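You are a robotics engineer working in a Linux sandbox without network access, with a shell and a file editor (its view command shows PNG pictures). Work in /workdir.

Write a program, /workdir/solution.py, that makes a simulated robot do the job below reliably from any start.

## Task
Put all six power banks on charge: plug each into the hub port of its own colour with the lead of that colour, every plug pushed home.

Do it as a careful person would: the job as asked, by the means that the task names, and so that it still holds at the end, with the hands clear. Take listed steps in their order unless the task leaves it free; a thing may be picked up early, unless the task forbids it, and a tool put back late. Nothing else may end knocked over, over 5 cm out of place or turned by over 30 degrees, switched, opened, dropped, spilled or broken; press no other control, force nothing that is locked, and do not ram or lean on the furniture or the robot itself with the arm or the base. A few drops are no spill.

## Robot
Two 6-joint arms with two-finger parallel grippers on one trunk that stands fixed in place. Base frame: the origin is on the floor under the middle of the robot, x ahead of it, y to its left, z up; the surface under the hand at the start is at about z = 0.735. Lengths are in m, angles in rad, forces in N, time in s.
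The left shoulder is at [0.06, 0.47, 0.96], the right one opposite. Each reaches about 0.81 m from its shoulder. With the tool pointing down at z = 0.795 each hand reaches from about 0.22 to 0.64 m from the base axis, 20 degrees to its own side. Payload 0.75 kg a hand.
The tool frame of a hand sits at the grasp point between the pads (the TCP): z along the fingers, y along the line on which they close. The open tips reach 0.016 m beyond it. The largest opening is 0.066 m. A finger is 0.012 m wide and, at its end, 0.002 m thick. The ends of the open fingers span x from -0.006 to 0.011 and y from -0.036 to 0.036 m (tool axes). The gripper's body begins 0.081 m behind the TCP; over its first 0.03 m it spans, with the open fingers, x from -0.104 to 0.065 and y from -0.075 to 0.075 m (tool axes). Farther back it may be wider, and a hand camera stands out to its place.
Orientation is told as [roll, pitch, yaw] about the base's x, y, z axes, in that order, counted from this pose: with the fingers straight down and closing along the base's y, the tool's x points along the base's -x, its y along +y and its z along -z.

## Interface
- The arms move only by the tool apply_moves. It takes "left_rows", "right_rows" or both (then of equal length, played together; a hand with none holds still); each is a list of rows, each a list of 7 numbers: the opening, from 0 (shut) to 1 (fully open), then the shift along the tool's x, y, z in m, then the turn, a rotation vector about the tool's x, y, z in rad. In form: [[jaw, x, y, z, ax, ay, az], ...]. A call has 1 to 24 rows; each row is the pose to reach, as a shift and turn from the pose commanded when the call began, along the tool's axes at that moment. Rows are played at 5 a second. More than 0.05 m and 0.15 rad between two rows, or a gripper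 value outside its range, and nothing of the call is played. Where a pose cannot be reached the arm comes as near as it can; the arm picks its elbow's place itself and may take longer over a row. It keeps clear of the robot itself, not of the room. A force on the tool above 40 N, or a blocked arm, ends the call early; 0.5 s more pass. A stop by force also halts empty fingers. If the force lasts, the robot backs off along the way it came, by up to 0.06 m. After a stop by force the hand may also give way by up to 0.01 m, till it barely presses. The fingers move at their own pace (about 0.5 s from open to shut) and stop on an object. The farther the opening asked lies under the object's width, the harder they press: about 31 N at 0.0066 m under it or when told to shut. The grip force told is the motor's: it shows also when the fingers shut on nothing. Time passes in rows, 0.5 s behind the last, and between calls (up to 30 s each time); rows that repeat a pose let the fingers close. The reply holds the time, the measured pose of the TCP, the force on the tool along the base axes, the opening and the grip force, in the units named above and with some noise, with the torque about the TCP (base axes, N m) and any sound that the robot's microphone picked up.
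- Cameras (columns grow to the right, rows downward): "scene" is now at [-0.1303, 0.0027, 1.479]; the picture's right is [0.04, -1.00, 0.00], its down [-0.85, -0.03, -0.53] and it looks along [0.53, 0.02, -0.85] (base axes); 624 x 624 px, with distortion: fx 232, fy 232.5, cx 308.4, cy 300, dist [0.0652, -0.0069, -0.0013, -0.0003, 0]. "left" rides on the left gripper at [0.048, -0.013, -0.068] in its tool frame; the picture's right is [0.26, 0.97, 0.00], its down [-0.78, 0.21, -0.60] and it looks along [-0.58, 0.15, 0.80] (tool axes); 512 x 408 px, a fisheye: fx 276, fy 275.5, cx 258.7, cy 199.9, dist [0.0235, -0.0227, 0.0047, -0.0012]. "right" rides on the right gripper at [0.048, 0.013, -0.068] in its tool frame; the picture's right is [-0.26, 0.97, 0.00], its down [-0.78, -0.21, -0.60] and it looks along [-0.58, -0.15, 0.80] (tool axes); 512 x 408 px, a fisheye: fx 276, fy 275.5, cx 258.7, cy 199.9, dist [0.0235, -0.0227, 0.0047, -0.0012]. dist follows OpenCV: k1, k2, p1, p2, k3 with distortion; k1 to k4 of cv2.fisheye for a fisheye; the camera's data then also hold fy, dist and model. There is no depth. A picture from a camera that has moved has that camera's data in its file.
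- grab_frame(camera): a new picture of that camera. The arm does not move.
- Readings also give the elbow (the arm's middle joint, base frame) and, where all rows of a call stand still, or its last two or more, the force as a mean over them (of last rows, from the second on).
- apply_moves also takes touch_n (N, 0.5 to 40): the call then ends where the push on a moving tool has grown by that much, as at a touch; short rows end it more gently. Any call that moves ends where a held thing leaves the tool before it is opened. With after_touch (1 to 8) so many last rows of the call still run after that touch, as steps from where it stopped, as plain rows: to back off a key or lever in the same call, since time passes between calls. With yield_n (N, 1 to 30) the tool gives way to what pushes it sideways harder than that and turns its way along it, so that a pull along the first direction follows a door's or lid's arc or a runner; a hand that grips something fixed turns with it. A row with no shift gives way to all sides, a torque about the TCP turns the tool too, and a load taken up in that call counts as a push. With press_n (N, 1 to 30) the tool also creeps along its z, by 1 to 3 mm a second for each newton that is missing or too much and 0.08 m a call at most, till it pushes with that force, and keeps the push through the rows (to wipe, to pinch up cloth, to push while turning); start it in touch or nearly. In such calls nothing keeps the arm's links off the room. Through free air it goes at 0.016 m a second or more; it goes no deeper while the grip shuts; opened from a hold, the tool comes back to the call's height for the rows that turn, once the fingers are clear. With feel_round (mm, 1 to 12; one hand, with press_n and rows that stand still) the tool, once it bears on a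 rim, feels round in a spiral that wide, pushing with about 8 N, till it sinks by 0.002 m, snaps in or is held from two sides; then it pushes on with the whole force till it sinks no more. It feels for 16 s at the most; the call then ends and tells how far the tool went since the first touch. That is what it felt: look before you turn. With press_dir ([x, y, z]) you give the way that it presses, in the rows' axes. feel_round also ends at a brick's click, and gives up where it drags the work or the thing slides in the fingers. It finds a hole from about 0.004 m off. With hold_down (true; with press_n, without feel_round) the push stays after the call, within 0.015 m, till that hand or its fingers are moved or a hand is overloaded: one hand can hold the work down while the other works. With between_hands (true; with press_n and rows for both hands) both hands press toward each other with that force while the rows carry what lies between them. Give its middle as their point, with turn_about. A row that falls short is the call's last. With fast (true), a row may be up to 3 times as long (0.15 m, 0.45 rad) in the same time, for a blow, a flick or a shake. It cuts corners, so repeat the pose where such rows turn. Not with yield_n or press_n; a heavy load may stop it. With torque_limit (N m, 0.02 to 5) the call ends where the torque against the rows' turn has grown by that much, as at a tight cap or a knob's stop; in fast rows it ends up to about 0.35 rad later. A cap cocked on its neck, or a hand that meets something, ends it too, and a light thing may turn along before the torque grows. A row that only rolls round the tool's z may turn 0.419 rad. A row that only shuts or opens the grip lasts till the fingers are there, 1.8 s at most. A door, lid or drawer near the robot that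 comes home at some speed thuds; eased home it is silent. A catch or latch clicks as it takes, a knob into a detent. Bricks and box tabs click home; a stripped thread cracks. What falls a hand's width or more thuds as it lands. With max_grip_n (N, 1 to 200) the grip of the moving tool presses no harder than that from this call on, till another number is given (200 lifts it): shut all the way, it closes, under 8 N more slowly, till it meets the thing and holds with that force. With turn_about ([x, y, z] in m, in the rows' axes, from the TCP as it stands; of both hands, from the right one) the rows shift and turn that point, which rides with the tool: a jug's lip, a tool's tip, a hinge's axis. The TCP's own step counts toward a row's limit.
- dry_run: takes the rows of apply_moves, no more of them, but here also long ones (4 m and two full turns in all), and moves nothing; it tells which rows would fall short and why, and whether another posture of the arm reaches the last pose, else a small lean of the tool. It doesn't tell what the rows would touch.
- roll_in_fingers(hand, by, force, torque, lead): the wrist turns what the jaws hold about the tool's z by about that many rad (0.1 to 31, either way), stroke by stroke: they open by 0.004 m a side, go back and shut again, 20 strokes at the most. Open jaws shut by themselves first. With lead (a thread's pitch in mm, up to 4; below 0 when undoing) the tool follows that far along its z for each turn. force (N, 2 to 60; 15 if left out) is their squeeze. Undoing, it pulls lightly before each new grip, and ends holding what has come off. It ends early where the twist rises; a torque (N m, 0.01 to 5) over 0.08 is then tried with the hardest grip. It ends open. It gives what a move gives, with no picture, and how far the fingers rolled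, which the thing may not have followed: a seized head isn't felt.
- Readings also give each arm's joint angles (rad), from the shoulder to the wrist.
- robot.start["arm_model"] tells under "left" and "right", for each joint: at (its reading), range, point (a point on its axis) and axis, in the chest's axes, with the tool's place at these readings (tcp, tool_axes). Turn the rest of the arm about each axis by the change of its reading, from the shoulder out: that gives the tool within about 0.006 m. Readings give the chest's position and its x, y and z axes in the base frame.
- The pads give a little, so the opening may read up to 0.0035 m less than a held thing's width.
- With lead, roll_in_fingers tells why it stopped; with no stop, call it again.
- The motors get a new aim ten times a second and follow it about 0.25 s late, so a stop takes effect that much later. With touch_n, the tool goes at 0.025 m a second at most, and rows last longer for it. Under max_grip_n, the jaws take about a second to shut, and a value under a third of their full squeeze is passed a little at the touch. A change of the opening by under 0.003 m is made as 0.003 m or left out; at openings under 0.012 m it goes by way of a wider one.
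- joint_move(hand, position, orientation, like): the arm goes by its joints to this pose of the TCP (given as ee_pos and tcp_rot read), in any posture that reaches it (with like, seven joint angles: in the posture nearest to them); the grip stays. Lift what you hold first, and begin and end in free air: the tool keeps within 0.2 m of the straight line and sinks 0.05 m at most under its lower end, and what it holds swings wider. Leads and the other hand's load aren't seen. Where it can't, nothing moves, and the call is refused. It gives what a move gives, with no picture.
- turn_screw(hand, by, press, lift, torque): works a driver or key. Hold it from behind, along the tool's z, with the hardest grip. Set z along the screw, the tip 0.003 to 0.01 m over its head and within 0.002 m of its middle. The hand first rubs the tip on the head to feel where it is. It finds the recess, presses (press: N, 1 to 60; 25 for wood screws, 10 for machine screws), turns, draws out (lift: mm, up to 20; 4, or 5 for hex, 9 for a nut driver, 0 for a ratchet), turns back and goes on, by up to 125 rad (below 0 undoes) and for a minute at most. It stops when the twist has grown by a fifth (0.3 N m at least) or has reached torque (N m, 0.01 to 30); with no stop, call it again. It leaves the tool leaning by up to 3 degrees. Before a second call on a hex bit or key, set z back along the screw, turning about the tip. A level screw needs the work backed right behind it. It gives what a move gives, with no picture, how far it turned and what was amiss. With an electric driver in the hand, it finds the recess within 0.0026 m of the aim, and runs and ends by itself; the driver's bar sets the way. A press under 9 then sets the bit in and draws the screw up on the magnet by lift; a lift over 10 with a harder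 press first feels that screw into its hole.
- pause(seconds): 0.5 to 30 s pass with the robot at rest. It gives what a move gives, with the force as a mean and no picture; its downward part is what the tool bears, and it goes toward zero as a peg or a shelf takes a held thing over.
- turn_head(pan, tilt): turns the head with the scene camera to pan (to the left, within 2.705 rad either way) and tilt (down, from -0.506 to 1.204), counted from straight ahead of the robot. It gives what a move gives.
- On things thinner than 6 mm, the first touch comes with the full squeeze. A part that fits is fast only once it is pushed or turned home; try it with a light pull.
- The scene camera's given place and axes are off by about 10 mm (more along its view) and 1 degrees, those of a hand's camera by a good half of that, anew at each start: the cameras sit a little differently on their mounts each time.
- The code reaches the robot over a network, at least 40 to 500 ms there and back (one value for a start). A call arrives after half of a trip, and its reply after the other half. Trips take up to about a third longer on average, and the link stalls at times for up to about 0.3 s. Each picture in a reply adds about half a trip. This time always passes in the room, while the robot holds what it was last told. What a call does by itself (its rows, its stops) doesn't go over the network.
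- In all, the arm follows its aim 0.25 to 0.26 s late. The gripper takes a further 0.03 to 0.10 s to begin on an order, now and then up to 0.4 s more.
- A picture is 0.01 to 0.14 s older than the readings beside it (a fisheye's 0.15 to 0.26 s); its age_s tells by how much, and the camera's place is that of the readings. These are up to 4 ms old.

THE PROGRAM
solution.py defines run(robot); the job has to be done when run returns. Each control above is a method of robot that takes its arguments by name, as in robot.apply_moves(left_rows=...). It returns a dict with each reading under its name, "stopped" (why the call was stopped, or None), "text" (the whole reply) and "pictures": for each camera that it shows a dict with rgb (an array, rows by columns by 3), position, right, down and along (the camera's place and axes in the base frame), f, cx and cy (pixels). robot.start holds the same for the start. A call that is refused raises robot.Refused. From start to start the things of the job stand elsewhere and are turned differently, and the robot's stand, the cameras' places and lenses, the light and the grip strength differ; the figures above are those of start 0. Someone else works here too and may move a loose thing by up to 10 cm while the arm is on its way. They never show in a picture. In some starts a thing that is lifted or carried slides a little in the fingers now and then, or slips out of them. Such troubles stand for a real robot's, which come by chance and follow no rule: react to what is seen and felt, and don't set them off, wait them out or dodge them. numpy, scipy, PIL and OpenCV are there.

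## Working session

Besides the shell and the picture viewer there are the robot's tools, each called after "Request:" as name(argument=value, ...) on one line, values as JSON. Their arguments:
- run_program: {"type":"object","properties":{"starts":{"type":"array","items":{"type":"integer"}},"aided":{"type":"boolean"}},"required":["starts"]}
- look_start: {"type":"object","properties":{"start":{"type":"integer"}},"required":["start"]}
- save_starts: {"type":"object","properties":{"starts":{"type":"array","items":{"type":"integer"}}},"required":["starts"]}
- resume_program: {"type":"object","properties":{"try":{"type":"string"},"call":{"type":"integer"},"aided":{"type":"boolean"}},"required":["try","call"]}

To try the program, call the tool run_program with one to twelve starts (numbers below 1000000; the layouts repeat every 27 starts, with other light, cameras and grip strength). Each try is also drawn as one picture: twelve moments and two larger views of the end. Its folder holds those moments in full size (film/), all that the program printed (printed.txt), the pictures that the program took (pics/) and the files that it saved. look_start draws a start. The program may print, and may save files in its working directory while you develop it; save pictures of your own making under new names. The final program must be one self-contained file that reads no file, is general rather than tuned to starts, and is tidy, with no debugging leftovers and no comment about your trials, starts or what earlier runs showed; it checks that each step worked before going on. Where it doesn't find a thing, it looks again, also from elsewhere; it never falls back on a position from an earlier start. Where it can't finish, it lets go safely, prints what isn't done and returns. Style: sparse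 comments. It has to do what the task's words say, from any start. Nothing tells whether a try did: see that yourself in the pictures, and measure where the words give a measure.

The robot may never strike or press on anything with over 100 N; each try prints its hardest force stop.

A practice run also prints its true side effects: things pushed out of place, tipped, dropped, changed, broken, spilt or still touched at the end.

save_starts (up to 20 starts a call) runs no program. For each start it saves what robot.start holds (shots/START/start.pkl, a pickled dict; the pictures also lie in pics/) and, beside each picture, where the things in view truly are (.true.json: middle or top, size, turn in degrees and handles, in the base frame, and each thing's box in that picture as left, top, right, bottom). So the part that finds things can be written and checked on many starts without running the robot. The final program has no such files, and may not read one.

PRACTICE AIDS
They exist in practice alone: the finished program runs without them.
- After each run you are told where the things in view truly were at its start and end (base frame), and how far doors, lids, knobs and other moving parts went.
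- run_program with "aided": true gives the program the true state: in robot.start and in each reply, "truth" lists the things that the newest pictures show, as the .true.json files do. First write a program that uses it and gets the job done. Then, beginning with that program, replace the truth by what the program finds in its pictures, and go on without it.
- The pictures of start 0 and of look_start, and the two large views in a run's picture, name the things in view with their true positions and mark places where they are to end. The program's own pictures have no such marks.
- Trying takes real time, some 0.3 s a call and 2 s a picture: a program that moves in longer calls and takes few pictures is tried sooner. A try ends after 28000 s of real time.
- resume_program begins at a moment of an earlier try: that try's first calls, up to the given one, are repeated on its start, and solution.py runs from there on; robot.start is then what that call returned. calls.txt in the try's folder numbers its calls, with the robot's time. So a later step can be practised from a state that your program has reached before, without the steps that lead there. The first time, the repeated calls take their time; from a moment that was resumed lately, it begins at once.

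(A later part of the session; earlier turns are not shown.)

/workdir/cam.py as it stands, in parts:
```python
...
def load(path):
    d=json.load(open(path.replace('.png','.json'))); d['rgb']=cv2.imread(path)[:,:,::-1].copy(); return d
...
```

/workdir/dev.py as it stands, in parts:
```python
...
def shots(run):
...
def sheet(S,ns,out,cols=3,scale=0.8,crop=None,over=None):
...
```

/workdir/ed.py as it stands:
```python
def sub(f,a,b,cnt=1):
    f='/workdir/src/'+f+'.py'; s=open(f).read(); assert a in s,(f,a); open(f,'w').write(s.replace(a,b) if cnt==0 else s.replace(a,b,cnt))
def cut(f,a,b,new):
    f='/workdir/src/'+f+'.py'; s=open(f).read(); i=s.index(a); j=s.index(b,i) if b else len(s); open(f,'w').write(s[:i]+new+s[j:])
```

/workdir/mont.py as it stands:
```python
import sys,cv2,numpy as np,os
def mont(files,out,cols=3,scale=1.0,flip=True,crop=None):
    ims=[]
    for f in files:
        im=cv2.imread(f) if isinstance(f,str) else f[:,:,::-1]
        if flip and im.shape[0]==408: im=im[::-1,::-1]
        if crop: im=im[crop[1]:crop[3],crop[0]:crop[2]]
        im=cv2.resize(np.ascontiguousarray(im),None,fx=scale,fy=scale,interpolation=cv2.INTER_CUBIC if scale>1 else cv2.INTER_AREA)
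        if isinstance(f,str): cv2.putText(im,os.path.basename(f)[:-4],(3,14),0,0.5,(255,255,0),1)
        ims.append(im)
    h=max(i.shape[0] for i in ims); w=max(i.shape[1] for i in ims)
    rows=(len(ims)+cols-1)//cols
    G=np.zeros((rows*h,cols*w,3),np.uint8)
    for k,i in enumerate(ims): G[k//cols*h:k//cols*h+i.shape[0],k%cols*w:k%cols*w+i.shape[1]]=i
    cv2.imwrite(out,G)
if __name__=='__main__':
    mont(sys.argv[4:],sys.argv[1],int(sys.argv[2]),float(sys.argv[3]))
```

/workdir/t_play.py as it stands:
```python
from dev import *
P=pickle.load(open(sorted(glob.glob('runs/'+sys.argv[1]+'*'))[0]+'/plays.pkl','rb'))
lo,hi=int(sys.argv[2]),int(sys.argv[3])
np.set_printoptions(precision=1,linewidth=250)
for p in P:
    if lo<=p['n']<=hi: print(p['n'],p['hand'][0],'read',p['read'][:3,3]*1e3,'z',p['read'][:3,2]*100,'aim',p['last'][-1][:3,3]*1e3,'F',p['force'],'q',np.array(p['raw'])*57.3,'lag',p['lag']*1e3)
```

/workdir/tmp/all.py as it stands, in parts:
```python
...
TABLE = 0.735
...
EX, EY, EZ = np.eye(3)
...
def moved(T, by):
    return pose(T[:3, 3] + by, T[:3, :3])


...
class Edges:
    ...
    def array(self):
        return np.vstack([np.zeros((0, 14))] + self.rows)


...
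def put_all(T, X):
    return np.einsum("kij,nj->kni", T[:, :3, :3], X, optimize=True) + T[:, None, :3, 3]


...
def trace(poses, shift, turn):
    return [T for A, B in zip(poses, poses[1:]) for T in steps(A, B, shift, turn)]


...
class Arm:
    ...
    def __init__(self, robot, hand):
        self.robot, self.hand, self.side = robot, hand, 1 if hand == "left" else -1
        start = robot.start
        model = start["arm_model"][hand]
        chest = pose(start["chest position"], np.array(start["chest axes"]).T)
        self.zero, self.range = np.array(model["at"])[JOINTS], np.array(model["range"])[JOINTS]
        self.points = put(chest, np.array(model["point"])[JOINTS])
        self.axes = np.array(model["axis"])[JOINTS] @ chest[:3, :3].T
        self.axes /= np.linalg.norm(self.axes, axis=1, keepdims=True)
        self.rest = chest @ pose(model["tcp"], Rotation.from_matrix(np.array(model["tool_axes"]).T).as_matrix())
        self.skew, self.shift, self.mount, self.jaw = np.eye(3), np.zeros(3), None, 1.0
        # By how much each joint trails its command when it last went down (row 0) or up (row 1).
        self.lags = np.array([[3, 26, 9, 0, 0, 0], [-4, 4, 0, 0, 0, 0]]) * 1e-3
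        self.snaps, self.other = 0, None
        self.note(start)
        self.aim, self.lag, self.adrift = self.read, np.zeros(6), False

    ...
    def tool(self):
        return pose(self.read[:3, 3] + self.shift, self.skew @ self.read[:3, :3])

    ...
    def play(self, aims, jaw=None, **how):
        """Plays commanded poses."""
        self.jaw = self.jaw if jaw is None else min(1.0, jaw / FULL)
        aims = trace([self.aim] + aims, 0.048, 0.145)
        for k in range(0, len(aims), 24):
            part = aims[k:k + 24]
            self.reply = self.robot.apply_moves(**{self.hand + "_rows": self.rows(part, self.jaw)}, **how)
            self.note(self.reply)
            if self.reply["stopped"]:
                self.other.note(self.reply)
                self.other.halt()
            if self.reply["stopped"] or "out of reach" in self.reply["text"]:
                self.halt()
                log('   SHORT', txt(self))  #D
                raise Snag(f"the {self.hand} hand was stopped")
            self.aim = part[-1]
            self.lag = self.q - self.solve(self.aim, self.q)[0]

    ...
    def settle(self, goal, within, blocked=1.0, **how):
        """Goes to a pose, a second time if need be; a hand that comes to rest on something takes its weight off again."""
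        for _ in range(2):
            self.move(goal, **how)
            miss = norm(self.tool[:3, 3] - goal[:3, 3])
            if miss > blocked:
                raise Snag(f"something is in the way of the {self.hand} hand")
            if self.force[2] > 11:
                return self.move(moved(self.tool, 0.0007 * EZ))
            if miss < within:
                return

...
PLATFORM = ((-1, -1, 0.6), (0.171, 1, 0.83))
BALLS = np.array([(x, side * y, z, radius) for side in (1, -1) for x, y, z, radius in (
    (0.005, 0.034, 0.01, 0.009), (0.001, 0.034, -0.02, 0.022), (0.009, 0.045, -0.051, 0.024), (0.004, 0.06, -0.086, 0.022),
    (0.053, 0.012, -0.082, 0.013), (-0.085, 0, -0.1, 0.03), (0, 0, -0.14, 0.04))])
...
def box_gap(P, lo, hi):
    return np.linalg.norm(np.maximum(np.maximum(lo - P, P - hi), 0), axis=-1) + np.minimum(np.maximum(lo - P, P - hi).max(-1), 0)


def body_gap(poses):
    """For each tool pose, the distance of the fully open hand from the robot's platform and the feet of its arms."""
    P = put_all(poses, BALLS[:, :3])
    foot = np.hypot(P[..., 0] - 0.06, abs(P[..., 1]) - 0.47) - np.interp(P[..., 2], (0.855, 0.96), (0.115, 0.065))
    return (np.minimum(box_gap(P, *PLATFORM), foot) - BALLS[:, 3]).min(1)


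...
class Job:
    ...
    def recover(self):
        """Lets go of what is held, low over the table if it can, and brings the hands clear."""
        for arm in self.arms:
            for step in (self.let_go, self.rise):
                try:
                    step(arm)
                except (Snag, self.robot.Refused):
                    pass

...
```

```bash
cd /workdir; cat > t_guard.py <<'E'
from dev import *
P=pickle.load(open('runs/037_start3/plays.pkl','rb'))
np.set_printoptions(precision=1,suppress=True,linewidth=200)
for p in P:
    if p['n'] in (55,56,57,58,59,60,61,64,82,83,84,85,86,90,119,120,121,122,124,125,194,200):
        T=np.array([p['read'],p['aim']]); Q=put_all(T,BALLS[:,:3])
        g=box_gap(Q,*PLATFORM)-BALLS[:,3]
        print(p['n'],p['read'][:3,3]*1e3,body_gap(T)*1e3,g.argmin(1),np.array(p['raw'])*57.3)
st=pickle.load(open('shots/3/start.pkl','rb'))
print(np.array(st['arm_model']['left']['range'])*57.3)
E
python3 t_guard.py; python3 summ.py 037_start3 | head -30; sed -n 1,140p src/f_plan.py
```

```text
55 [231.8 247.3 754. ] [2.6 1.6] [2 2] [ 46.4  21.7   0.  131.   14.8  35.2 125. ]
56 [231.8 247.  752.1] [2.4 1.5] [2 3] [ 46.4  22.1   0.  130.9  14.9  34.9 124.8]
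57 [232.2 246.3 751.2] [2.8 0.6] [2 3] [ 46.4  22.3   0.  130.9  15.   34.5 124.6]
58 [232.3 246.6 750.5] [ 2.8 -0.4] [3 3] [ 46.4  22.4   0.  130.9  15.   34.5 124.6]
59 [232.2 246.6 750. ] [ 2.4 -0.4] [3 3] [ 46.4  22.5   0.  130.8  15.   34.5 124.6]
60 [232.3 246.5 750. ] [ 2.5 -1.2] [3 3] [ 46.4  22.5   0.  130.8  15.   34.5 124.6]
61 [232.4 246.1 749.9] [ 2.5 -2. ] [3 3] [ 46.4  22.6   0.  130.8  15.1  34.5 124.6]
64 [232.7 245.7 749.9] [ 2.6 -3.3] [3 3] [ 46.4  22.6   0.  130.7  15.1  34.5 124.6]
82 [226.7 251.3 753.6] [ 0.  -5.4] [2 3] [ 45.6  21.1   0.  132.8  17.8  33.9 129.7]
83 [226.4 251.3 751.8] [-0.3 -6.2] [2 3] [ 45.6  21.4   0.  132.8  17.9  33.6 129.5]
84 [226.4 251.4 751.3] [-0.3 -6.9] [2 3] [ 45.6  21.5   0.  132.8  18.   33.5 129.5]
85 [226.3 251.7 750.6] [-0.2 -6.9] [2 3] [ 45.6  21.7   0.  132.9  18.   33.5 129.5]
86 [226.3 251.7 750.6] [-0.2 -7.6] [2 3] [ 45.6  21.7   0.  132.9  18.   33.5 129.5]
90 [226.  252.3 750. ] [-0.4 -8.5] [2 3] [ 45.6  21.8   0.  132.8  18.   33.6 129.5]
119 [224.6 244.6 750.6] [5.3 4.6] [9 9] [ 47.8  28.1   0.  122.   11.1  50.  -20.1]
120 [224.5 244.8 750.2] [5.2 4.6] [9 9] [ 47.8  28.2   0.  121.9  11.1  50.  -20.1]
121 [224.3 244.8 748.9] [5.1 4.6] [9 9] [ 47.8  28.4   0.  121.9  11.1  49.9 -20.1]
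122 [224.3 244.9 748.5] [5.1 4.6] [9 9] [ 47.8  28.5   0.  121.9  11.1  49.9 -20.1]
124 [225.2 244.6 747.6] [6.1 4.6] [9 9] [ 47.6  28.6   0.  121.9  11.4  49.6 -20.7]
125 [225.3 244.4 747.4] [6.1 4.6] [9 9] [ 47.6  28.7   0.  121.9  11.4  49.5 -20.7]
194 [219.6 315.3 804.7] [4.6 4.6] [1 1] [ 20.   10.3   0.  143.   37.9  47.9  91. ]
200 [229.4 317.2 774.6] [10.3 10.3] [9 9] [ 19.9  17.5   0.  141.1  38.9  43.2 -96.1]
[[-175.  175.]
 [-104.   70.]
 [   0.    0.]
 [   2.  178.]
 [-175.  175.]
 [-105.  126.]
 [-175.  175.]]
== 037_start3
 !! [24] EDGE [200. 202.]
 L53T [45] FERRY red left 26 [-50 64] -0 -4,0 0.82 width 0.0 !! [47] missed the red cord
 L53T [71] FERRY red left 26 [-50 79] -0 -6,0 0.79 width 0.0 !! [73] missed the red cord
 L54T  !! [97] NOTE draw wide red plug 0.11 0.00 [29.2  6.7] bend [231.9 257.3 737. ]
 !! [97] NOTE draw narrow red plug 0.21 0.00 [29.9 -2.9] bend [231.9 257.3 737. ]
[97] rW c0.11 l 0.0 RELAY: m1 n.99 !! [101] something is in the way of the left hand
 L54T [106] FERRY red left 28 [-50 79] -0 -5,0 0.94 width 0.0 !! [108] missed the red cord
 L55T [131] FERRY red left 26 [-50 64] -0 !! [133] something is in the way of the left hand
 L55T  !! [138] NOTE draw wide red plug 0.09 0.00 [43.5 11.6] bend [228.7 253.1 737. ]
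 !! [138] NOTE draw narrow red plug 0.24 0.00 [44.9 -3. ] bend [228.7 253.1 737. ]
[138] rN c0.24 l 0.12 RELAY: m.98 n1 !! [142] something is in the way of the left hand
 L56T [147] FERRY yellow left 28 [-65 23] -0 !! [149] something is in the way of the left hand
 L56T [154] FERRY yellow left 28 [-65 23] -0 !! [156] something is in the way of the left hand
 L56T  !! [161] NOTE draw wide yellow plug 0.07 0.00 [28.2 10.3] bend [307.1 158.6 737. ]
 !! [161] NOTE draw narrow yellow plug 0.33 0.00 [28.3  9.8] bend [307.1 158.6 737. ]
[161] yW c0.07 l 0.35 RELAY: m1 n.67 !! [165] something is in the way of the left hand
 L56T [170] FERRY yellow left 28 [-65 23] -0 !! [172] something is in the way of the left hand
 L54T [177] FERRY yellow left 26 [-65 23] -0 !! [179] something is in the way of the left hand
 L56T  !! [184] NOTE draw wide yellow plug 0.08 0.00 [28.3 10. ] bend [308.4 160.3 737. ]
 !! [184] NOTE draw narrow yellow plug 0.26 0.00 [42.7 14.1] bend [308.4 160.3 737. ]
[184] yN c0.26 l 0.65 RELAY: m1 n1 !! [188] something is in the way of the left hand
 L55T [193] FERRY green left 27 [-65 -18] 17 SHORT ["left hand out of reach, approached as far as the arm can: row  !! [193] the left hand was stopped
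 L55T [199] FERRY green left 26 [-65 -33] 17 -13,5 0.73 width 0.0 !! [201] missed the green cord
 L55T  !! [222] NOTE draw wide green plug 0.29 0.00 [49.7 33.6] bend [227.6 311.4 737. ]
 !! [222] NOTE draw narrow green plug 0.26 0.00 [43.4 11.8] bend [227.6 311.4 737. ]
[222] gN c0.26 l 0.0 RELAY: m.99 n.97 o.73 STEP gN
 L55T [240] FERRY green left 25 [-65 -33] -17 -6,-16 0.96 width 2.4 STEP gW
 L56T [270] FERRY green right 28 [-50 -48] -0 -11,-19 0.92 width 2.5 STEP gW
 L54T [300] gW c0.00 r 0.45: m1 n.79 o.69 al6 push<18.0,9.6>* seat(60,0.98,0.6) HOME gW


# ---------------------------------------------------------------- choosing grips and ways

CARRY = 0.08
STAND_OFF = 0.02
TILTS = (0.45, 0.55, 0.35, 0.65, 0.25, 0.12, 0.0)
SPARE = 0.012
MIDDLE_PORTS = 0.05
HAIRPIN = 0.15
CORD_JAW = 0.024
PLUG_POINTS = np.outer([0.01, -0.015, -0.04], EX)
LAYING = ((0.15, 0.26), (0.15, 0.16), (0.085, 0.13), (0.06, 0.11), (0.035, 0.085), (0.008, 0.045), (0, 0.015))
Plan = namedtuple("Plan", "cost arm tilt turned goal docks way", defaults=[None])


def grip_pose(X, kind, tilt, turned=False, back=0.7):
    """The tool's pose for taking a plug, the fingertips just clear of what it lies on; a roll is met halfway."""
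    at = flat(*put(X, -back * BODY[kind][0] * EX), heading(X)) @ twist((0, 0, 0, np.arcsin(righted(X)[2, 1]) / 2, 0, 0))
    return at @ upright((0.005 * np.sin(tilt) - 0.003) * EZ, np.pi * turned, tilt) @ pose(-TIP * EZ)


def hover(grip):
    return moved(grip, 0.018 * EZ) @ pose(-0.032 * EZ)


def usual_hold(kind, tilt, turned=False):
    return inv(grip_pose(pose(), kind, tilt, turned))


def effort(arm, poses, width, room):
    """The cost of working at each pose; infinite where the arm or the hand has too little room."""
    cost = arm.strain(poses) ** 2
    near = np.flatnonzero(cost < 0.72)
    gaps = np.zeros(len(cost))
    if len(near):
        gaps[near] = clearance(np.array(poses)[near], width, room)
    return np.where(gaps > 0.005, cost + ramp(gaps, 0.012, 0.005) * 0.5, np.inf)


def passable(arm, poses, width, room, margin):
    path = trace([poses[0], *poses], 0.015, 0.06)
    strain, gaps = arm.strain(path), clearance(path, width, room)
    return strain.max() < max(1, strain[0] + 0.05) and gaps.min() > min(margin, gaps[0] - 0.002, gaps[-1] - 0.002)


def eased(arm, T, height):
    """The pose with its fingertips at least so high, drawn toward the shoulder or pushed from it where that is needed."""
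    T = moved(T, max(0, TABLE + height + TIP - T[2, 3]) * EZ)
    inward = np.r_[arm.points[1][:2] - T[:2, 3], 0]
    options = [moved(T, t * inward / norm(inward)) for t in (0, 0.015, 0.03, 0.06, -0.03, -0.06)]
    return options[np.maximum(arm.strain(options), 0.6).argmin()]


def at_ease(arm, T):
    away = T[:2, 3] - arm.points[1][:2]
    return eased(arm, upright(T[:3, 3], np.arctan2(away[1], away[0]), 0), 0.15)


def free_way(arm, goal, width, room):
    """A way for the empty hand that stays above the leads."""
    here = arm.tool
    up, over = eased(arm, here, 0.13), eased(arm, goal, 0.13)
    ways = [[up, over, goal], [up, at_ease(arm, up), over, goal], [up, at_ease(arm, over), over, goal],
            [up, at_ease(arm, up), at_ease(arm, over), over, goal]]
    if norm(gap(here, goal)[:2]) < 0.03:
        ways.insert(0, [goal])
    return next((way for way in ways if passable(arm, [here] + way, width, room, 0.012)), None)


def carry_way(arm, key, hold, start, end, room):
    """Tool poses that draw a lead low and sideways along the front of the hub, so that its other end stays on the table."""
    a, b, width = inv(room.station) @ start, inv(room.station) @ end, BODY[key[1]][1]
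    slide = [X @ inv(hold) for X in (start, moved(start, 0.012 * EZ), moved(end, 0.012 * EZ), end)]
    if b[2, 3] < 0.02 and norm(gap(a, b)[:3]) < 0.075 and passable(arm, slide, width, room, 0.008):
        return slide[1:]
    spots = [a[:2, 3]]
    if a[0, 3] > -0.035 and abs(a[1, 3]) > 0.18:
        spots.append(np.array([-0.045, np.sign(a[1, 3]) * 0.24]))
    sidelong = key[1] == WIDE and 0.02 < b[2, 3] and 0.02 < b[1, 3] - a[1, 3] < 0.2 and all(other[0] <= key[0] for other in room.plugs)
    spots.append(np.array([min(b[0, 3], -0.045), b[1, 3] - min(0.04, b[1, 3] - a[1, 3]) * sidelong]))
    lengths = np.cumsum([0] + [norm(q - p) + 1e-6 for p, q in zip(spots, spots[1:])])
    marks = np.unique(np.r_[min(0.04, lengths[-1] / 3), lengths[1:], max(lengths[-1] - 0.07, lengths[-1] * 2 / 3)])
    points = np.c_[np.interp(marks, lengths, [p[0] for p in spots]), np.interp(marks, lengths, [p[1] for p in spots])]
    share = marks / lengths[-1]
    even = heading(a) + (heading(b) - heading(a)) * share
    ahead = np.sign(b[1, 3] - a[1, 3]) * np.minimum(1, 3 * np.minimum(share, 1 - share) + 0.5 * (share < 1) * (share > 0.5))
    for veer in (1.0, 0.5, 0) if mate(key) not in room.plugs and abs(b[1, 3] - a[1, 3]) > 0.15 else (0,):
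        for dip in (0, 0.2, 0.4):
            plugs = [room.station @ flat(x, y, max(CARRY - 0.04 * sidelong, b[2, 3]), yaw + veer * turn) @ pose(R=rot((0, dip * (t < 1) * np.sign(-hold[0, 0]), 0)))
                     for (x, y), yaw, turn, t in zip(points, even, ahead, share)]
            way = [X @ inv(hold) for X in [moved(start, 0.02 * EZ)] + plugs + [end]]
            if passable(arm, [start @ inv(hold)] + way, width, room, 0.008):
                return way
    return None


def towed(spot, poses, kind):
    """About where a lead's other plug comes to lie when this one is carried through the poses."""
    for X in trace(poses, 0.02, 0.2):
        lead = put(X, -(BODY[kind][0] + 0.05) * EX)[:2]
        spot = lead + (spot - lead) * min(1, 0.19 / norm(spot - lead))
    return spot


def stand_off(key, station):
    return station @ port(key) @ pose(-(BLADE[key[1]][0] + STAND_OFF) * EX)


def dock_effort(arm, key, hold, room):
    """An arm that works at the far end of the hub leaves the other no room to hold the hub down."""
    poses = [stand_off(key, room.station) @ inv(hold), room.station @ port(key) @ inv(hold)]
    strain = arm.strain(poses)
    if strain[1] > 0.85 or np.isinf(effort(arm, poses[:1], BODY[key[1]][1], room)[0]):
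        return np.inf
    return strain.max() ** 2 + (arm.side * port(key)[1, 3] < -MIDDLE_PORTS)


def grips(arms, key, X, room, turned=False):
    poses = [grip_pose(X, key[1], tilt, turned) for tilt in TILTS]
    for arm in arms:
        costs = effort(arm, poses, girth(X, key[1]) + SPARE, room) + np.where(arm.strain([hover(T) for T in poses]) < 0.95, 0, np.inf)
        yield from ((cost, arm, tilt) for cost, tilt in zip(costs, TILTS) if np.isfinite(cost))


def with_way(plans, key, X, room):
    """The cheapest of the plans for which there is a way to carry the plug."""
    for plan in sorted((plan for plan in plans if np.isfinite(plan.cost)), key=lambda plan: plan.cost):
        way = carry_way(plan.arm, key, usual_hold(key[1], plan.tilt, plan.turned), righted(X), plan.goal, room)
        if way:
            return plan._replace(way=way)
    return None


def plan_direct(arms, key, X, room):
    """One grip from the table to the port."""
    docking = lambda arm, tilt: 2 * dock_effort(arm, key, usual_hold(key[1], tilt), room) + 6 * (tilt - 0.45) ** 2
    return with_way([Plan(cost + docking(arm, tilt), arm, tilt, False, stand_off(key, room.station), True)
                     for cost, arm, tilt in grips(arms, key, X, room)], key, X, room)
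```

```bash
cd /workdir; grep -n "tug shift\|FERRY\|^S \|\]S " runs/037_start3/printed.txt | cut -c1-220 | head -20; sed -n 140,320p src/f_plan.py
```

```text
5:S [414.5 -82.8 735. ] [  0.    0.  -10.2] [(array([ 2.1, 10.6, -3.3]), array([0.8, 3.6, 1.3])), (array([ -2.1, -10.6,  -4.2]), array([ 1.5,  2.2, -1.5]))]
39:FERRY red left 26 [-50.  64.] -0
40:[47]  tug shift -4,0 0.82 width 0.0 [ 0.9 -1.8 -1.9] [-1.8  2.2  3. ]
50:FERRY red left 26 [-50.  79.] -0
51:[73]  tug shift -6,0 0.79 width 0.0 [-3.9  5.2 -1.9] [ 1.5 -1.9  1.7]
74:FERRY red left 28 [-50.  79.] -0
75:[108]  tug shift -5,0 0.94 width 0.0 [-5.4  8.9 -3.7] [-3.   3.7  9.1]
85:FERRY red left 26 [-50.  64.] -0
109:FERRY yellow left 28 [-65.  23.] -0
120:FERRY yellow left 28 [-65.  23.] -0
146:FERRY yellow left 28 [-65.  23.] -0
158:FERRY yellow left 26 [-65.  23.] -0
181:FERRY green left 27 [-65. -18.] 17
190:FERRY green left 26 [-65. -33.] 17
191:[201]  tug shift -13,5 0.73 width 0.0 [-5.3  0.8  0.9] [0.7 1.  4.3]
214:FERRY green left 25 [-65. -33.] -17
215:[242]  tug shift -6,-16 0.96 width 2.4 [-2.2  5.4 -2.2] [1.1 1.2 8.9]
224:FERRY green right 28 [-50. -48.] -0
225:[273]  tug shift -11,-19 0.92 width 2.5 [-0.  -2.  -3.2] [-2.  -3.6  3.4]
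319:[465]  tug shift 0,-3 1.00 width 0.0 [ -1.4  -2.6 -12. ] [-0.6 -1.3  3.2]


def onward(arms, key, spots, room):
    """For each pose of a plug on the table, the cost of taking it from there to its port."""
    cost = np.full(len(spots), np.inf)
    for arm, tilt in product(arms, TILTS):
        hold = usual_hold(key[1], tilt)
        docking = 2 * dock_effort(arm, key, hold, room) + 6 * (tilt - 0.45) ** 2
        if np.isfinite(docking):
            cost = np.minimum(cost, docking + 1.5 * effort(arm, spots @ inv(hold), BODY[key[1]][1] + SPARE, room))
    return cost


def plan_relay(arms, key, X, room, taken, roll):
    """A move to a free place on the table from which one grip reaches the port; the plug is put down with this roll."""
    kind, width = key[1], BODY[key[1]][1] + SPARE
    grid = np.array([(x, y, yaw) for x in np.arange(-0.14, -0.035, 0.02) for y in np.arange(-0.34, 0.35, 0.02) for yaw in np.linspace(-1.5, 1.5, 7)])
    spots = np.array([room.station @ flat(x, y, BODY[kind][2] / 2, yaw) for x, y, yaw in grid])
    along = put_all(spots, PLUG_POINTS)
    free = np.linalg.norm(along[:, :, None, :2] - taken[None, None, :, :2], axis=-1).min((1, 2))
    cost = 3 * ramp(free, 0.045, 0.015) + 0.15 * grid[:, 2] ** 2 + 3 * np.linalg.norm(spots[:, :2, 3] - X[:2, 3], axis=1)
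    cost += 2 * ramp(along[:, :, 0].min(1), room.edge + 0.05, room.edge + 0.015)
    ok = along[:, :, 0].min(1) > room.edge + 0.012
    if mate(key) in room.plugs:
        ok &= np.linalg.norm(along[:, 2] - put(room.station @ port(mate(key)), -0.06 * EX), axis=1) < 0.2
    spots, cost = spots[ok], cost[ok] + onward(arms, key, spots[ok], room)
    ok = np.isfinite(cost)
    spots, cost, options = spots[ok] @ twist((0, 0, 0.01 * abs(roll), roll, 0, 0)), cost[ok], []
    for turned in (False, True) if len(spots) else ():
        for first, arm, tilt in grips(arms, key, X, room, turned):
            total = cost + first + turned + (tilt - 0.35) ** 2 + effort(arm, spots @ inv(usual_hold(kind, tilt, turned)), width, room)
            options += [Plan(total[k], arm, tilt, turned, spots[k], False) for k in np.argsort(total)[:4]]
    return with_way(options, key, X, room)


def berth(colour):
    """Where a lead's plugs should lie before they are plugged in: clear of the loop that the lead before it makes."""
    return np.array([-0.05, PORT_Y[colour] - 0.09])


def lane(colour):
    """The room in front of the hub that a lead needs while it is plugged in."""
    return (-0.21, berth(colour)[1] - 0.04, 0), (0, PORT_Y[colour] + 0.01, 0)


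def places(arms, colour, room, taken):
    """The best free places for a lead, as poses of the point between its plugs, each with a cost."""
    grid = np.array(list(product(np.arange(-0.095, 0.25, 0.015), berth(colour)[1] + np.arange(-0.72, 0.72, 0.015), np.linspace(-0.9, 1.2, 8))))
    spots = room.station @ twists(np.c_[grid[:, :2], np.zeros((len(grid), 3)), grid[:, 2]])
    points = put_all(spots, np.array([(x, y, 0) for x in np.linspace(0.01, -HAIRPIN, 7) for y in (-0.028, 0.028)]))
    free = KDTree(taken[:, :2]).query(points[..., :2])[0]
    from_hub = box_gap(put(inv(room.station), points), *HUB[0]).min(1)
    depth = points[:, :6, 0].min(1) - room.edge
    cost = 10 * np.linalg.norm(grid[:, :2] - berth(colour), axis=1) + grid[:, 2] ** 2 + 3 * ramp(free[:, :6].min(1), 0.04, 0.01)
    cost += ramp(free.min(1), 0.03, 0) + ramp(from_hub, 0.04, 0.01) + 2 * ramp(depth, 0.05, 0.02)
    ok = (free[:, :6].min(1) > 0.012) & (from_hub > np.where(grid[:, 0] < -0.03, 0.018, 0.05)) & (depth > 0.02)
    ok &= (abs(points[..., 1] - room.station[1, 3]).max(1) < 0.5) & (points[..., 0].min(1) > PLATFORM[1][0] - 0.013)
    # A lead that is left short of its berth has to lie where the right hand can take it on.
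    short, bends = grid[:, 1] > berth(colour)[1] + 0.04, points[:, -2:].mean(1)
    cost += short * 3 * (ramp(np.linalg.norm((bends - arms[1].points[1])[:, :2], axis=1), 0.55, 0.68) + ramp(bends[:, 0], 0.27, 0.23))
    best = np.concatenate([np.flatnonzero(among)[np.argsort(cost[among])[:count]] for among, count in ((ok & ~short, 400), (ok & short, 120))])
    spots, cost = spots[best], cost[best]
    for kind, y in ((WIDE, 0.028), (NARROW, -0.028)) if len(best) else ():
        cost += 0.6 * np.minimum(onward(arms, (colour, kind), spots @ pose((0, y, BODY[kind][2] / 2)), room), 1.5)
    return spots, cost


def cord_grip(line, i, turn, tilt, lean):
    """The tool's pose for taking a cord at a point of its line, leaning along the cord by `tilt` and across it by `lean`."""
    along = line[i - 2] - line[i + 2]
    tips = flat(*line[i, :2], max(line[i, 2] - 0.01, TABLE - 0.002), np.arctan2(along[1], along[0]))
    return tips @ pose(R=rot(lean * EX)) @ upright((0, 0, 0), turn, tilt) @ pose(-TIP * EZ)


def way_out(line, room):
    """The pull along the table that frees a cord, if it runs under a corner of the hub."""
    under = box_gap(put(inv(room.station), line) * (1, 1, 0), *HUB[0]) < 0.006
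    outward = np.sign(((line - put(room.station, np.mean(HUB[0], 0))) * across(line)).sum(1))
    pull = (across(line) * outward[:, None])[under].sum(0)
    return 0.06 * pull / (norm(pull) + 1e-9) + 0.01 * under.any() * EZ


def ferry_ways(arm, turn, line, i, spots, costs, room):
    """Ways to ferry a lead with this grip, each with its cost and its spot; the hand may lean otherwise at the end."""
    ahead = across(line)[i] * np.sign(across(line)[i] @ (line.mean(0) - line[i]))
    bend = flat(*line[i, :2], TABLE, np.arctan2(ahead[1], ahead[0]))
    leans = np.array(list(product((0, 0.3, -0.3, 0.55, -0.55, 0.8, 1.0), (0, 0.25, -0.25, 0.45, -0.45))))
    grips = np.array([cord_grip(line, i, turn, *lean) for lean in leans])
    pull = way_out(line, room)
    first = effort(arm, grips, CORD_JAW, room) + np.maximum(arm.strain(pose(pull + LAYING[0][1] * EZ) @ grips), 0.5) ** 4
    first = np.where(leans[:, 0] < 0.6, first + leans ** 2 @ (1.5, 6), np.inf)
    for lean, H in zip(leans, inv(bend) @ grips) if np.isfinite(first).any() else ():
        joined = first + ((leans - lean) ** 2).sum(1)
        G, poses = grips[joined.argmin()], np.array([spots @ pose((x - HAIRPIN, 0, z)) @ H for x, z in LAYING])
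        strains = np.array([arm.strain(stage) for stage in poses])
        for early in range(4):
            end = len(LAYING) - early
            total = costs + joined.min() + strains[:end].max(0) ** 2 + 0.3 * lean @ lean + 0.1 * early ** 2
            ok = np.flatnonzero(strains[:end].max(0) < 0.88)
            ok = ok[np.argsort(total[ok])[:40]]
            for k in ok[clearance(poses[end - 1, ok], 0.014, room) > 0.01][:2] if len(ok) else ():
                yield total[k], [G, moved(G, pull), moved(G, pull + LAYING[0][1] * EZ), *poses[:end, k]], spots[k]


def plan_ferry(arms, line, crowd, spots, costs, room):
    """Lifts a lead by the middle of its cord till it hangs, and lays it out with its plugs at one of the spots.

    crowd: a cost for each point of the line.  Gives the arm, the point's number, the tool's poses and the spot.
    """
    holds = sorted((crowd[i] + 0.06 * (i - middle(line)) ** 2, i) for i in range(middle(line) - 2, middle(line) + 3) if line[i, 0] > room.edge - 0.04)
    for own, i in holds if len(spots) else ():
        options = [(cost, arm, way, spot) for arm, turn in product(arms, (0, np.pi)) if own < 0.9
                   for cost, way, spot in ferry_ways(arm, turn, line, i, spots, costs, room)]
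        for cost, arm, way, spot in sorted(options, key=lambda option: option[0]):
            if passable(arm, way, 0.004, room, 0.008):
                log('  ferry cost %.2f' % (own + cost), arm.hand, i - middle(line), len(way), show(inv(room.station) @ spot), 'lean %.2f' % way[0][2, 1])  #D
                return arm, i, way, spot
    return None


def plan_draw(arms, key, X, other, bend, room, taken):
    """A short pull on a plug that brings the middle of its cord into the open, away from the robot and the table's edge."""
    kind, along = key[1], put(X, -BODY[key[1]][0] * EX) - bend
    along = along * (1, 1, 0) / norm(along[:2])
    pulls = np.array([d * rot(a * EZ) @ along for d in (0.03, 0.045, 0.06) for a in np.linspace(-0.9, 0.9, 7)])
    spots, bends = np.array([moved(X, pull) for pull in pulls]), bend + 0.7 * np.outer(pulls @ along, along)
    body, tree = put_all(spots, PLUG_POINTS), KDTree(taken[:, :2])
    free = KDTree(np.r_[taken[:, :2], put(other, PLUG_POINTS)[:, :2]]).query(body[..., :2])[0].min(1)
    cost = 3 * ramp(free, 0.035, 0.015) + 2 * ramp(tree.query(bends[:, :2])[0], 0.025, 0.005) + 10 * (X - other)[:3, 3] @ along
    cost += 30 * np.maximum(max(room.edge, PLATFORM[1][0] + 0.08) - bends[:, 0], 0) + ((pulls - np.outer(pulls @ along, along)) ** 2).sum(1) * 300
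    cost[(free < 0.012) | (body[..., 0].min(1) < room.edge + 0.02) | (box_gap(put(inv(room.station), body), *HUB[0]).min(1) < 0.012)] = np.inf
    options = []
    for first, arm, tilt in grips(arms, key, X, room):
        total = cost + first + (tilt - 0.35) ** 2 + effort(arm, spots @ inv(usual_hold(kind, tilt)), BODY[kind][1] + SPARE, room)
        options.append(Plan(total.min(), arm, tilt, False, spots[total.argmin()], False))
    return with_way(options, key, X, room)


def plan_brace(arm, key, station):
    """The pose for pressing on a bank, as near to the hub's middle as the other hand at the port allows."""
    spots = [station @ upright((x, y, BANK_TOP), -arm.side * turn, tilt) @ pose(-TIP * EZ)
             for y in sorted(BANK_Y, key=abs) if (y - port(key)[1, 3]) * arm.side > 0.16
             for x in (0.09, 0.07) for turn in (0.5, 0.8) for tilt in (0.45, 0.6)]
    costs = [max(arm.strain([T, moved(T, 0.04 * EZ)]).max(), 0.5) + 0.003 * k for k, T in enumerate(spots)]
    return spots[np.argmin(costs)] if spots and min(costs) < 0.95 else None


def plan_tug(arms, key, line, room, taken, crowd):
    """Where to take a cord, and where to draw it so that the plug at the line's start comes to lie in the open.

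    crowd: a cost for each point of the line.  Gives the arm, the point's number and the tool's poses.
    """
    options, boxes = [], [HUB[0]] + [plug_box(other) for other in room.plugs]
    pulls = np.array([(d * np.cos(a), d * np.sin(a), 0) for d in (0.04, 0.07, 0.1) for a in np.arange(24) * 15 * DEG])
    for i in range(3, min(len(line) - 2, 30)):
        along, rod = line[i - 2] - line[i + 2], line[i] - line[0]
        if abs(along[2]) > 0.6 * norm(along) or line[i, 2] < TABLE or np.isinf(crowd[i]):
            continue
        ends = line[i] + pulls
        trail = (line[0] - ends) * (1, 1, 0)
        trail /= np.linalg.norm(trail, axis=1, keepdims=True) + 1e-9
        plug = (ends + (norm(rod) + 0.015) * trail) * (1, 1, 0) + CORD_Z * EZ
        gaps = np.min([box_gap(put(inv(room.station), plug), *box) for box in boxes], 0)
        free = np.linalg.norm(plug[:, None, :2] - taken[None, :, :2], axis=-1).min(1)
        cost = 3 * ramp(gaps, 0.06, 0) + ramp(free, 0.04, 0.01) + 3 * ramp(plug[:, 0], room.edge + 0.05, room.edge)
        cost += 0.5 * (1 - trail @ room.station[:3, 0]) + 6 * i * LINK + crowd[i]
        ok = pulls @ rod > 0.2 * np.linalg.norm(pulls, axis=1) * norm(rod)
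        if mate(key) in room.plugs:
            ok &= np.linalg.norm(ends - boot_end(room.station @ port(mate(key)), 1 - key[1]), axis=1) < CORD - i * LINK - 0.025
        for k in np.flatnonzero(ok)[np.argsort(cost[ok])[:4]]:
            for arm in arms:
                for turn, tilt, lean in product((0, np.pi), (0.3, 0, 0.55), (0, 0.35, -0.35)):
                    G = cord_grip(line, i, turn, tilt, lean)
                    way = [G, moved(G, 0.006 * EZ), moved(G, 0.7 * pulls[k] + 0.006 * EZ), moved(G, pulls[k] + (CORD_Z + 0.012 - put(G, TIP * EZ)[2]) * EZ)]
                    strain = arm.strain(way).max()
                    if strain < 0.85:
                        options.append((cost[k] + strain ** 2 + abs(lean), arm, i, way))
    for _, arm, i, way in sorted(options, key=lambda option: option[0]):
        if clearance(way[:1], 0.02, room)[0] > 0.006 and clearance(way[-1:], 0.016, room)[0] > 0.015 and passable(arm, way, 0.004, room, 0.008):
            return arm, i, way
    return None
```

```bash
cd /workdir; python3 - <<'E'
from dev import *
S=shots('037_start3'); print([(n,S[n]['tag']) for n in S if n<135])
sheet(S,[45,47,73,106,108,133],'tmp/a.png',3,0.9)
E
```

```text
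[(17, 'station'), (20, 'station'), (22, 'edge'), (24, 'edge'), (27, 'glance'), (29, 'glance'), (32, 'glance'), (34, 'glance'), (36, 'glance'), (38, 'glance'), (40, 'glance'), (42, 'glance'), (45, 'glance'), (47, 'hover'), (71, 'glance'), (73, 'hover'), (97, 'glance'), (99, 'mid'), (101, 'near'), (106, 'glance'), (108, 'hover'), (131, 'glance'), (133, 'hover')]
```

```bash
cd /workdir; python3 - <<'E'
from ed import *
sub('d_arm','''        aims = trace([self.aim] + aims, 0.048, 0.145)
''','''        for _ in range(2):
            aims = [moved(T, shift * EX) for T, shift in zip(aims, np.clip(0.0015 - body_gap(np.array(aims)), 0, 0.004))]
        aims = trace([self.aim] + aims, 0.048, 0.145)
''')
sub('d_arm','"""Plays commanded poses."""','"""Plays commanded poses, held off the robot\'s body, where the robot would alter them without telling."""')
sub('g_job','''        for arm in self.arms:
            for step in (self.let_go, self.rise):''','''        for arm in self.arms:
            arm.adrift |= bool(arm.tool[2, 3] < TABLE + 0.14)
            for step in (self.let_go, self.rise):''')
E
python3 summ.py 037_start19 | tail -22; python3 t_play.py 037_start19 755 810 | cut -c1-150
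```

```text
 L52T [313] FERRY green left 26 [-50 -48] -0 -1,-8 0.83 width 2.4 STEP gW
 L54T [341] FERRY green right 27 [-50 -48] -0 -6,10 0.96 width 2.0 STEP gW
 L54T [365] gW c0.00 r 0.45: m.91 n.87 o.78 SLID al4 push<14.0,9.7>* seat(61,0.98,0.2) HOME gW
[402] gN c0.07 r 0.55: m.96 n.91 o.73 al2 push<16.0,11.9>* seat(47,0.98,0.8) HOME gN
 L55T  !! [434] NOTE white lies on blue
 L56T [436] FERRY white right 28 [ -35 -291] -0 -7,4 0.75 width 1.4 STEP wW
 L55T [463] FERRY blue right 27 [ -50 -104] -0 -2,-7 0.74 width 2.0 STEP bW
 L54T [483] bW c0.00 r 0.45: m.95 n.83 o.83 al2 push<20.0,11.6>* seat(59,1.00,0.9) HOME bW
[520] bN c0.00 r 0.45: m.91 n.77 o.80 SLID al2 push<18.0,6.9>* seat(49,0.98,0.3) HOME bN
 L56T  !! [562] NOTE draw wide pink plug 0.60 0.00 [54.7 24.8] bend [ 202.2 -479.6  737. ]
 !! [562] NOTE draw narrow pink plug 0.49 0.00 [59.6  6.6] bend [ 202.2 -479.6  737. ]
[562] pN c0.49 r 0.0 RELAY: m.98 n.92 o.94 STEP pN
 L56T [581] FERRY pink right 28 [ -50 -160] -0 -1,-15 0.91 width 2.0 STEP pW
 L54T [605] pW c0.08 r 0.35: m.97 n.85 o.85 SLID al5 push<16.0,9.6>* seat(62,1.00,-0.2) HOME pW
[654] pN c0.00 r 0.45: m.96 n.92 o.83 al2 push<16.0,8.1>* seat(47,0.96,-0.1) HOME pN
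 L57T [693] wW c0.32 r 0.25: m.81 n.70 o.62 SLID al3 push<16.0,10.2>* seat(51,0.75,-0.2) HOME wW
[736] wN c0.00 r 0.45: m.79 n.49 !! [740] lost sight of the narrow white plug
 seat(48,0.86,-0.4)[746] wN c0.00 r 0.45: m.82 n.56 o.65 SLID al4 SHORT ['stops so far: 1, the hardest at 40 N', 'stopped in row 3 (left !! [771] the right hand was stopped
[790] wN c0.00 r 0.45: m.82 n.78 o.71 SHORT ['stops so far: 2, the hardest at 40 N', 'stopped in row 13 (lef !! [804] the left hand was stopped
[822] wN c0.00 r 0.45: m.86 n.65 o.56 SLID al8 push<9.5,5.5>* seat(41,0.79,0.) HOME wN
 seat(63,1.00,-0.3) seat(45,0.90,-0.3) seat(62,0.97,0.) seat(48,0.98,-0.1) seat(48,1.00,-0.2) seat(49,0.98,0.4) seat(53,1.00,-0.1) seat(50,1.00,-0.5) seat(60,0.98,-0.1) seat(48,0.94,-1.9) seat(51,0.89,-0.6) seat(45,0.87,-0.6) CHECKED 12 892
RESULT 12 home; tries 23 missing
755 r read [ 414.1 -320.9  754.3] z [ 19.7 -35.1 -91.5] aim [ 413.8 -321.9  752.5] F [-2.8 -2.4  4.3] q [ 34.8  32.2   0.  112.5 -35.5  43.5 112.7] la
756 r read [ 398.3 -207.2  824.2] z [ 39.5   2.  -91.9] aim [ 398.7 -205.7  822.6] F [-6.7 -5.3  1.1] q [ 44.9  19.7   0.  116.  -31.4  30.5  69. ] la
758 r read [ 467.7 -208.1  819. ] z [ 39.9   0.8 -91.7] aim [ 469.7 -208.8  817.4] F [-7.4 -6.4  2.8] q [ 38.4  27.6   0.  103.2 -26.3  32.9  58.1] la
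759 l read [517.1 -12.9 874.7] z [ 44.4 -31.4 -83.9] aim [517.  -12.6 875. ] F [-7.5  9.1  2.1] q [ 48.7  49.4   0.   53.7 -10.2  45.2   6.2] lag [ -0
761 l read [518.9 -15.1 846.5] z [ 45.1 -32.6 -83.1] aim [517.3 -13.4 842.4] F [ 2.  -1.4  4.1] q [ 48.7  51.6   0.   55.2 -11.1  40.7   7.6] lag [ -0
762 l read [519.4  -9.5 828.9] z [ 44.6 -31.  -83.9] aim [508.3  -3.9 802.5] F [-2.2  3.3 16.7] q [ 48.4  52.7   0.   56.4 -11.6  39.4   7.8] lag [ -6
764 r read [ 480.6 -204.2  818.5] z [ 39.6   1.5 -91.8] aim [ 482.4 -206.   817. ] F [-8.4 -5.6  0.9] q [ 37.6  29.3   0.  100.  -24.4  33.7  55.5] la
766 r read [ 484.8 -203.8  817.6] z [ 39.2   2.1 -92. ] aim [ 489.7 -206.1  817.4] F [-11.8  -7.4   3.1] q [ 37.1  29.9   0.   99.1 -23.2  33.8  53.8]
768 r read [ 484.7 -203.2  816.2] z [ 38.5   1.7 -92.3] aim [ 492.6 -206.3  818.3] F [-14.6  -7.    3.7] q [ 37.1  30.3   0.   98.6 -22.7  34.3  53.4]
770 r read [ 484.7 -204.3  816.5] z [ 38.1   2.2 -92.4] aim [ 495.8 -206.7  819.9] F [-18.7  -9.4   2.9] q [ 36.9  30.2   0.   98.7 -22.1  34.2  52.6]
772 r read [ 484.4 -202.9  818.1] z [ 36.8   2.3 -93. ] aim [ 497.2 -205.8  824.2] F [1.9 1.  1.2] q [ 36.7  30.2   0.   98.  -20.3  35.2  50.8] lag [
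773 l read [521.   -6.1 823.3] z [ 44.1 -30.7 -84.3] aim [518.7  -4.9 819.7] F [ 7.2 -7.8  3.8] q [ 48.1  53.1   0.   56.6 -11.4  39.2   7.5] lag [ -1
774 l read [520.4  -7.7 865.1] z [ 44.6 -31.2 -83.9] aim [522.8  -9.6 882.2] F [ 1.8 -1.2 -6.4] q [ 48.2  49.6   0.   55.1 -10.4  43.5   6.1] lag [ 1.
776 r read [ 415.5 -301.3  771.4] z [ 40.7   1.8 -91.3] aim [ 410.8 -302.5  765.8] F [1.2 0.9 3. ] q [ 31.1  22.7   0.  127.4 -53.2  14.   80.7] lag [
777 r read [ 414.5 -299.5  754.9] z [ 40.7   2.1 -91.3] aim [ 410.8 -298.   748.5] F [-7.8 -4.9 10.5] q [ 31.3  25.7   0.  127.3 -63.3  12.5  90.8] la
778 r read [ 415.3 -299.   754.8] z [ 40.9   2.  -91.2] aim [ 409.6 -297.7  746.4] F [-9.5 -6.7 14.4] q [ 31.4  25.8   0.  127.2 -64.5  12.6  92.4] la
779 r read [ 415.  -298.   755.2] z [ 40.8   2.2 -91.3] aim [ 416.7 -293.6  761. ] F [ 0.4  0.2 -5.4] q [ 31.5  25.7   0.  127.1 -63.2  12.5  90.5] la
780 r read [ 416.8 -296.8  756.7] z [ 41.9   2.5 -90.8] aim [ 416.7 -293.6  761. ] F [ 3.9  2.1 -5.3] q [ 31.6  25.6   0.  127.1 -66.1  12.5  93.6] la
781 r read [ 402.1 -295.3  789. ] z [ 42.7   3.5 -90.4] aim [ 399.4 -294.6  791.9] F [ 6.8  2.9 -6.6] q [ 33.1  18.3   0.  130.4 -54.   14.6  82. ] la
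782 l read [521.1  -9.2 871. ] z [ 45.3 -31.9 -83.2] aim [522.8  -9.6 882.2] F [  9.9 -11.5  -2.7] q [ 48.2  49.2   0.   55.  -10.4  43.3   6.1] lag [
783 l read [503.7   7.1 894.8] z [ 45.  -31.1 -83.7] aim [504.2   5.9 906.6] F [ 10.6 -11.   -3.3] q [ 48.5  42.2   0.   63.3 -11.1  42.8   6.9] lag [
784 l read [504.2   7.1 909.9] z [ 45.8 -31.7 -83.1] aim [506.4   4.2 923.7] F [ 8.6 -9.5 -3.2] q [ 48.6  41.    0.   62.8 -11.2  43.8   6.9] lag [  0
786 r read [ 386.3 -295.2  821.1] z [ 43.6   4.2 -89.9] aim [ 384.  -294.6  823.2] F [ 6.6  4.  -6.9] q [ 34.8  10.8   0.  133.1 -44.   18.   72.7] la
787 r read [ 384.3 -296.3  898.4] z [ 43.5   4.  -89.9] aim [ 386.8 -292.8  904.4] F [ 1.4  0.1 -7.4] q [ 34.9  -1.4   0.  129.1 -24.1  31.8  50.8] la
789 r read [ 408.4 -296.9  863.1] z [ -7.8  -0.4 -99.7] aim [ 410.4 -296.3  864.7] F [-3.  -1.4  2.5] q [ 25.5  18.6   0.  104.4   2.   61.3  26.6] la
791 r read [ 402.1 -267.2  793. ] z [ 30.9 -23.  -92.3] aim [ 402.9 -265.8  795. ] F [1.9 1.9 3.3] q [ 41.6  25.1   0.  114.6 -35.1  41.  101. ] lag [
793 r read [ 415.  -292.4  762.3] z [ 29.8 -24.8 -92.2] aim [ 420.3 -288.4  765. ] F [-5.3 -3.6  3.2] q [ 37.5  29.6   0.  115.2 -39.2  36.6 104. ] la
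795 r read [ 415.  -287.7  764.2] z [ 30.1 -25.2 -92. ] aim [ 421.2 -281.7  774.6] F [-1.5 -3.1 -4.8] q [ 38.2  29.6   0.  114.6 -39.   37.5 104.4] la
796 r read [ 413.4 -289.1  753.3] z [ 29.4 -25.6 -92.1] aim [ 414.8 -286.8  754.7] F [-1.3 -0.1  4.2] q [ 38.2  31.3   0.  114.6 -39.9  36.6 105.8] la
797 r read [ 413.4 -288.6  753.2] z [ 29.4 -25.3 -92.2] aim [ 417.7 -284.3  762.9] F [ 1.9  1.6 -4.7] q [ 38.2  31.3   0.  114.6 -39.8  36.4 105.7] la
799 r read [ 414.2 -288.6  753.3] z [ 29.8 -25.5 -92. ] aim [ 417.7 -284.3  762.9] F [ 3.2  2.2 -1.3] q [ 38.2  31.3   0.  114.6 -40.3  36.4 106.3] la
800 r read [ 398.6 -208.5  824. ] z [ 38.4   1.1 -92.3] aim [ 401.8 -203.   829.1] F [-6.4 -5.1  2.5] q [ 44.7  19.9   0.  115.5 -30.2  31.3  67.6] la
802 r read [ 468.4 -206.8  818.2] z [ 37.5   0.6 -92.7] aim [ 472.3 -203.7  825.1] F [-8.4 -5.5  2. ] q [ 38.1  28.2   0.  101.9 -23.6  34.4  54.8] la
803 l read [515.8 -13.6 870.1] z [ 44.4 -31.4 -83.9] aim [518.7 -15.2 880.8] F [-8.2 10.   2.3] q [ 48.9  49.7   0.   54.  -10.5  44.8   6.4] lag [ 2.
805 l read [518.8 -15.5 844.7] z [ 45.1 -32.5 -83.1] aim [521.1 -16.3 852. ] F [0.6 0.1 4.3] q [ 48.8  51.8   0.   55.3 -11.2  40.4   7.6] lag [ 1.5 1
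806 l read [518.4  -4.8 821.9] z [ 43.7 -30.2 -84.7] aim [512.8  -7.1 813.5] F [-2.4  1.7 16.5] q [ 48.2  52.7   0.   57.5 -11.4  39.    7.9] lag [0. 
807 l read [519.2  -5.8 823.6] z [ 44.4 -30.3 -84.3] aim [520.9  -5.8 829.1] F [ 1.4 -1.2 -2.5] q [ 48.2  52.7   0.   57.3 -11.9  38.9   8. ] lag [ 3.
808 l read [521.8  -7.9 867.5] z [ 45.5 -30.9 -83.5] aim [525.2  -9.6 883. ] F [ 1.3 -1.8 -6.2] q [ 48.3  49.6   0.   54.8 -11.2  43.7   7.1] lag [ 3.
809 r read [ 419.8 -295.8  778.5] z [ 39.8   2.8 -91.7] aim [ 415.9 -299.7  773.2] F [1.1 1.1 4.5] q [ 31.1  22.    0.  125.9 -44.2  15.1  71.4] lag [
810 r read [ 416.3 -298.7  755.8] z [ 38.3   1.6 -92.4] aim [ 412.8 -302.1  750.9] F [-0.8  0.9  3. ] q [ 31.   25.7   0.  126.  -52.1  13.3  79.3] la
```

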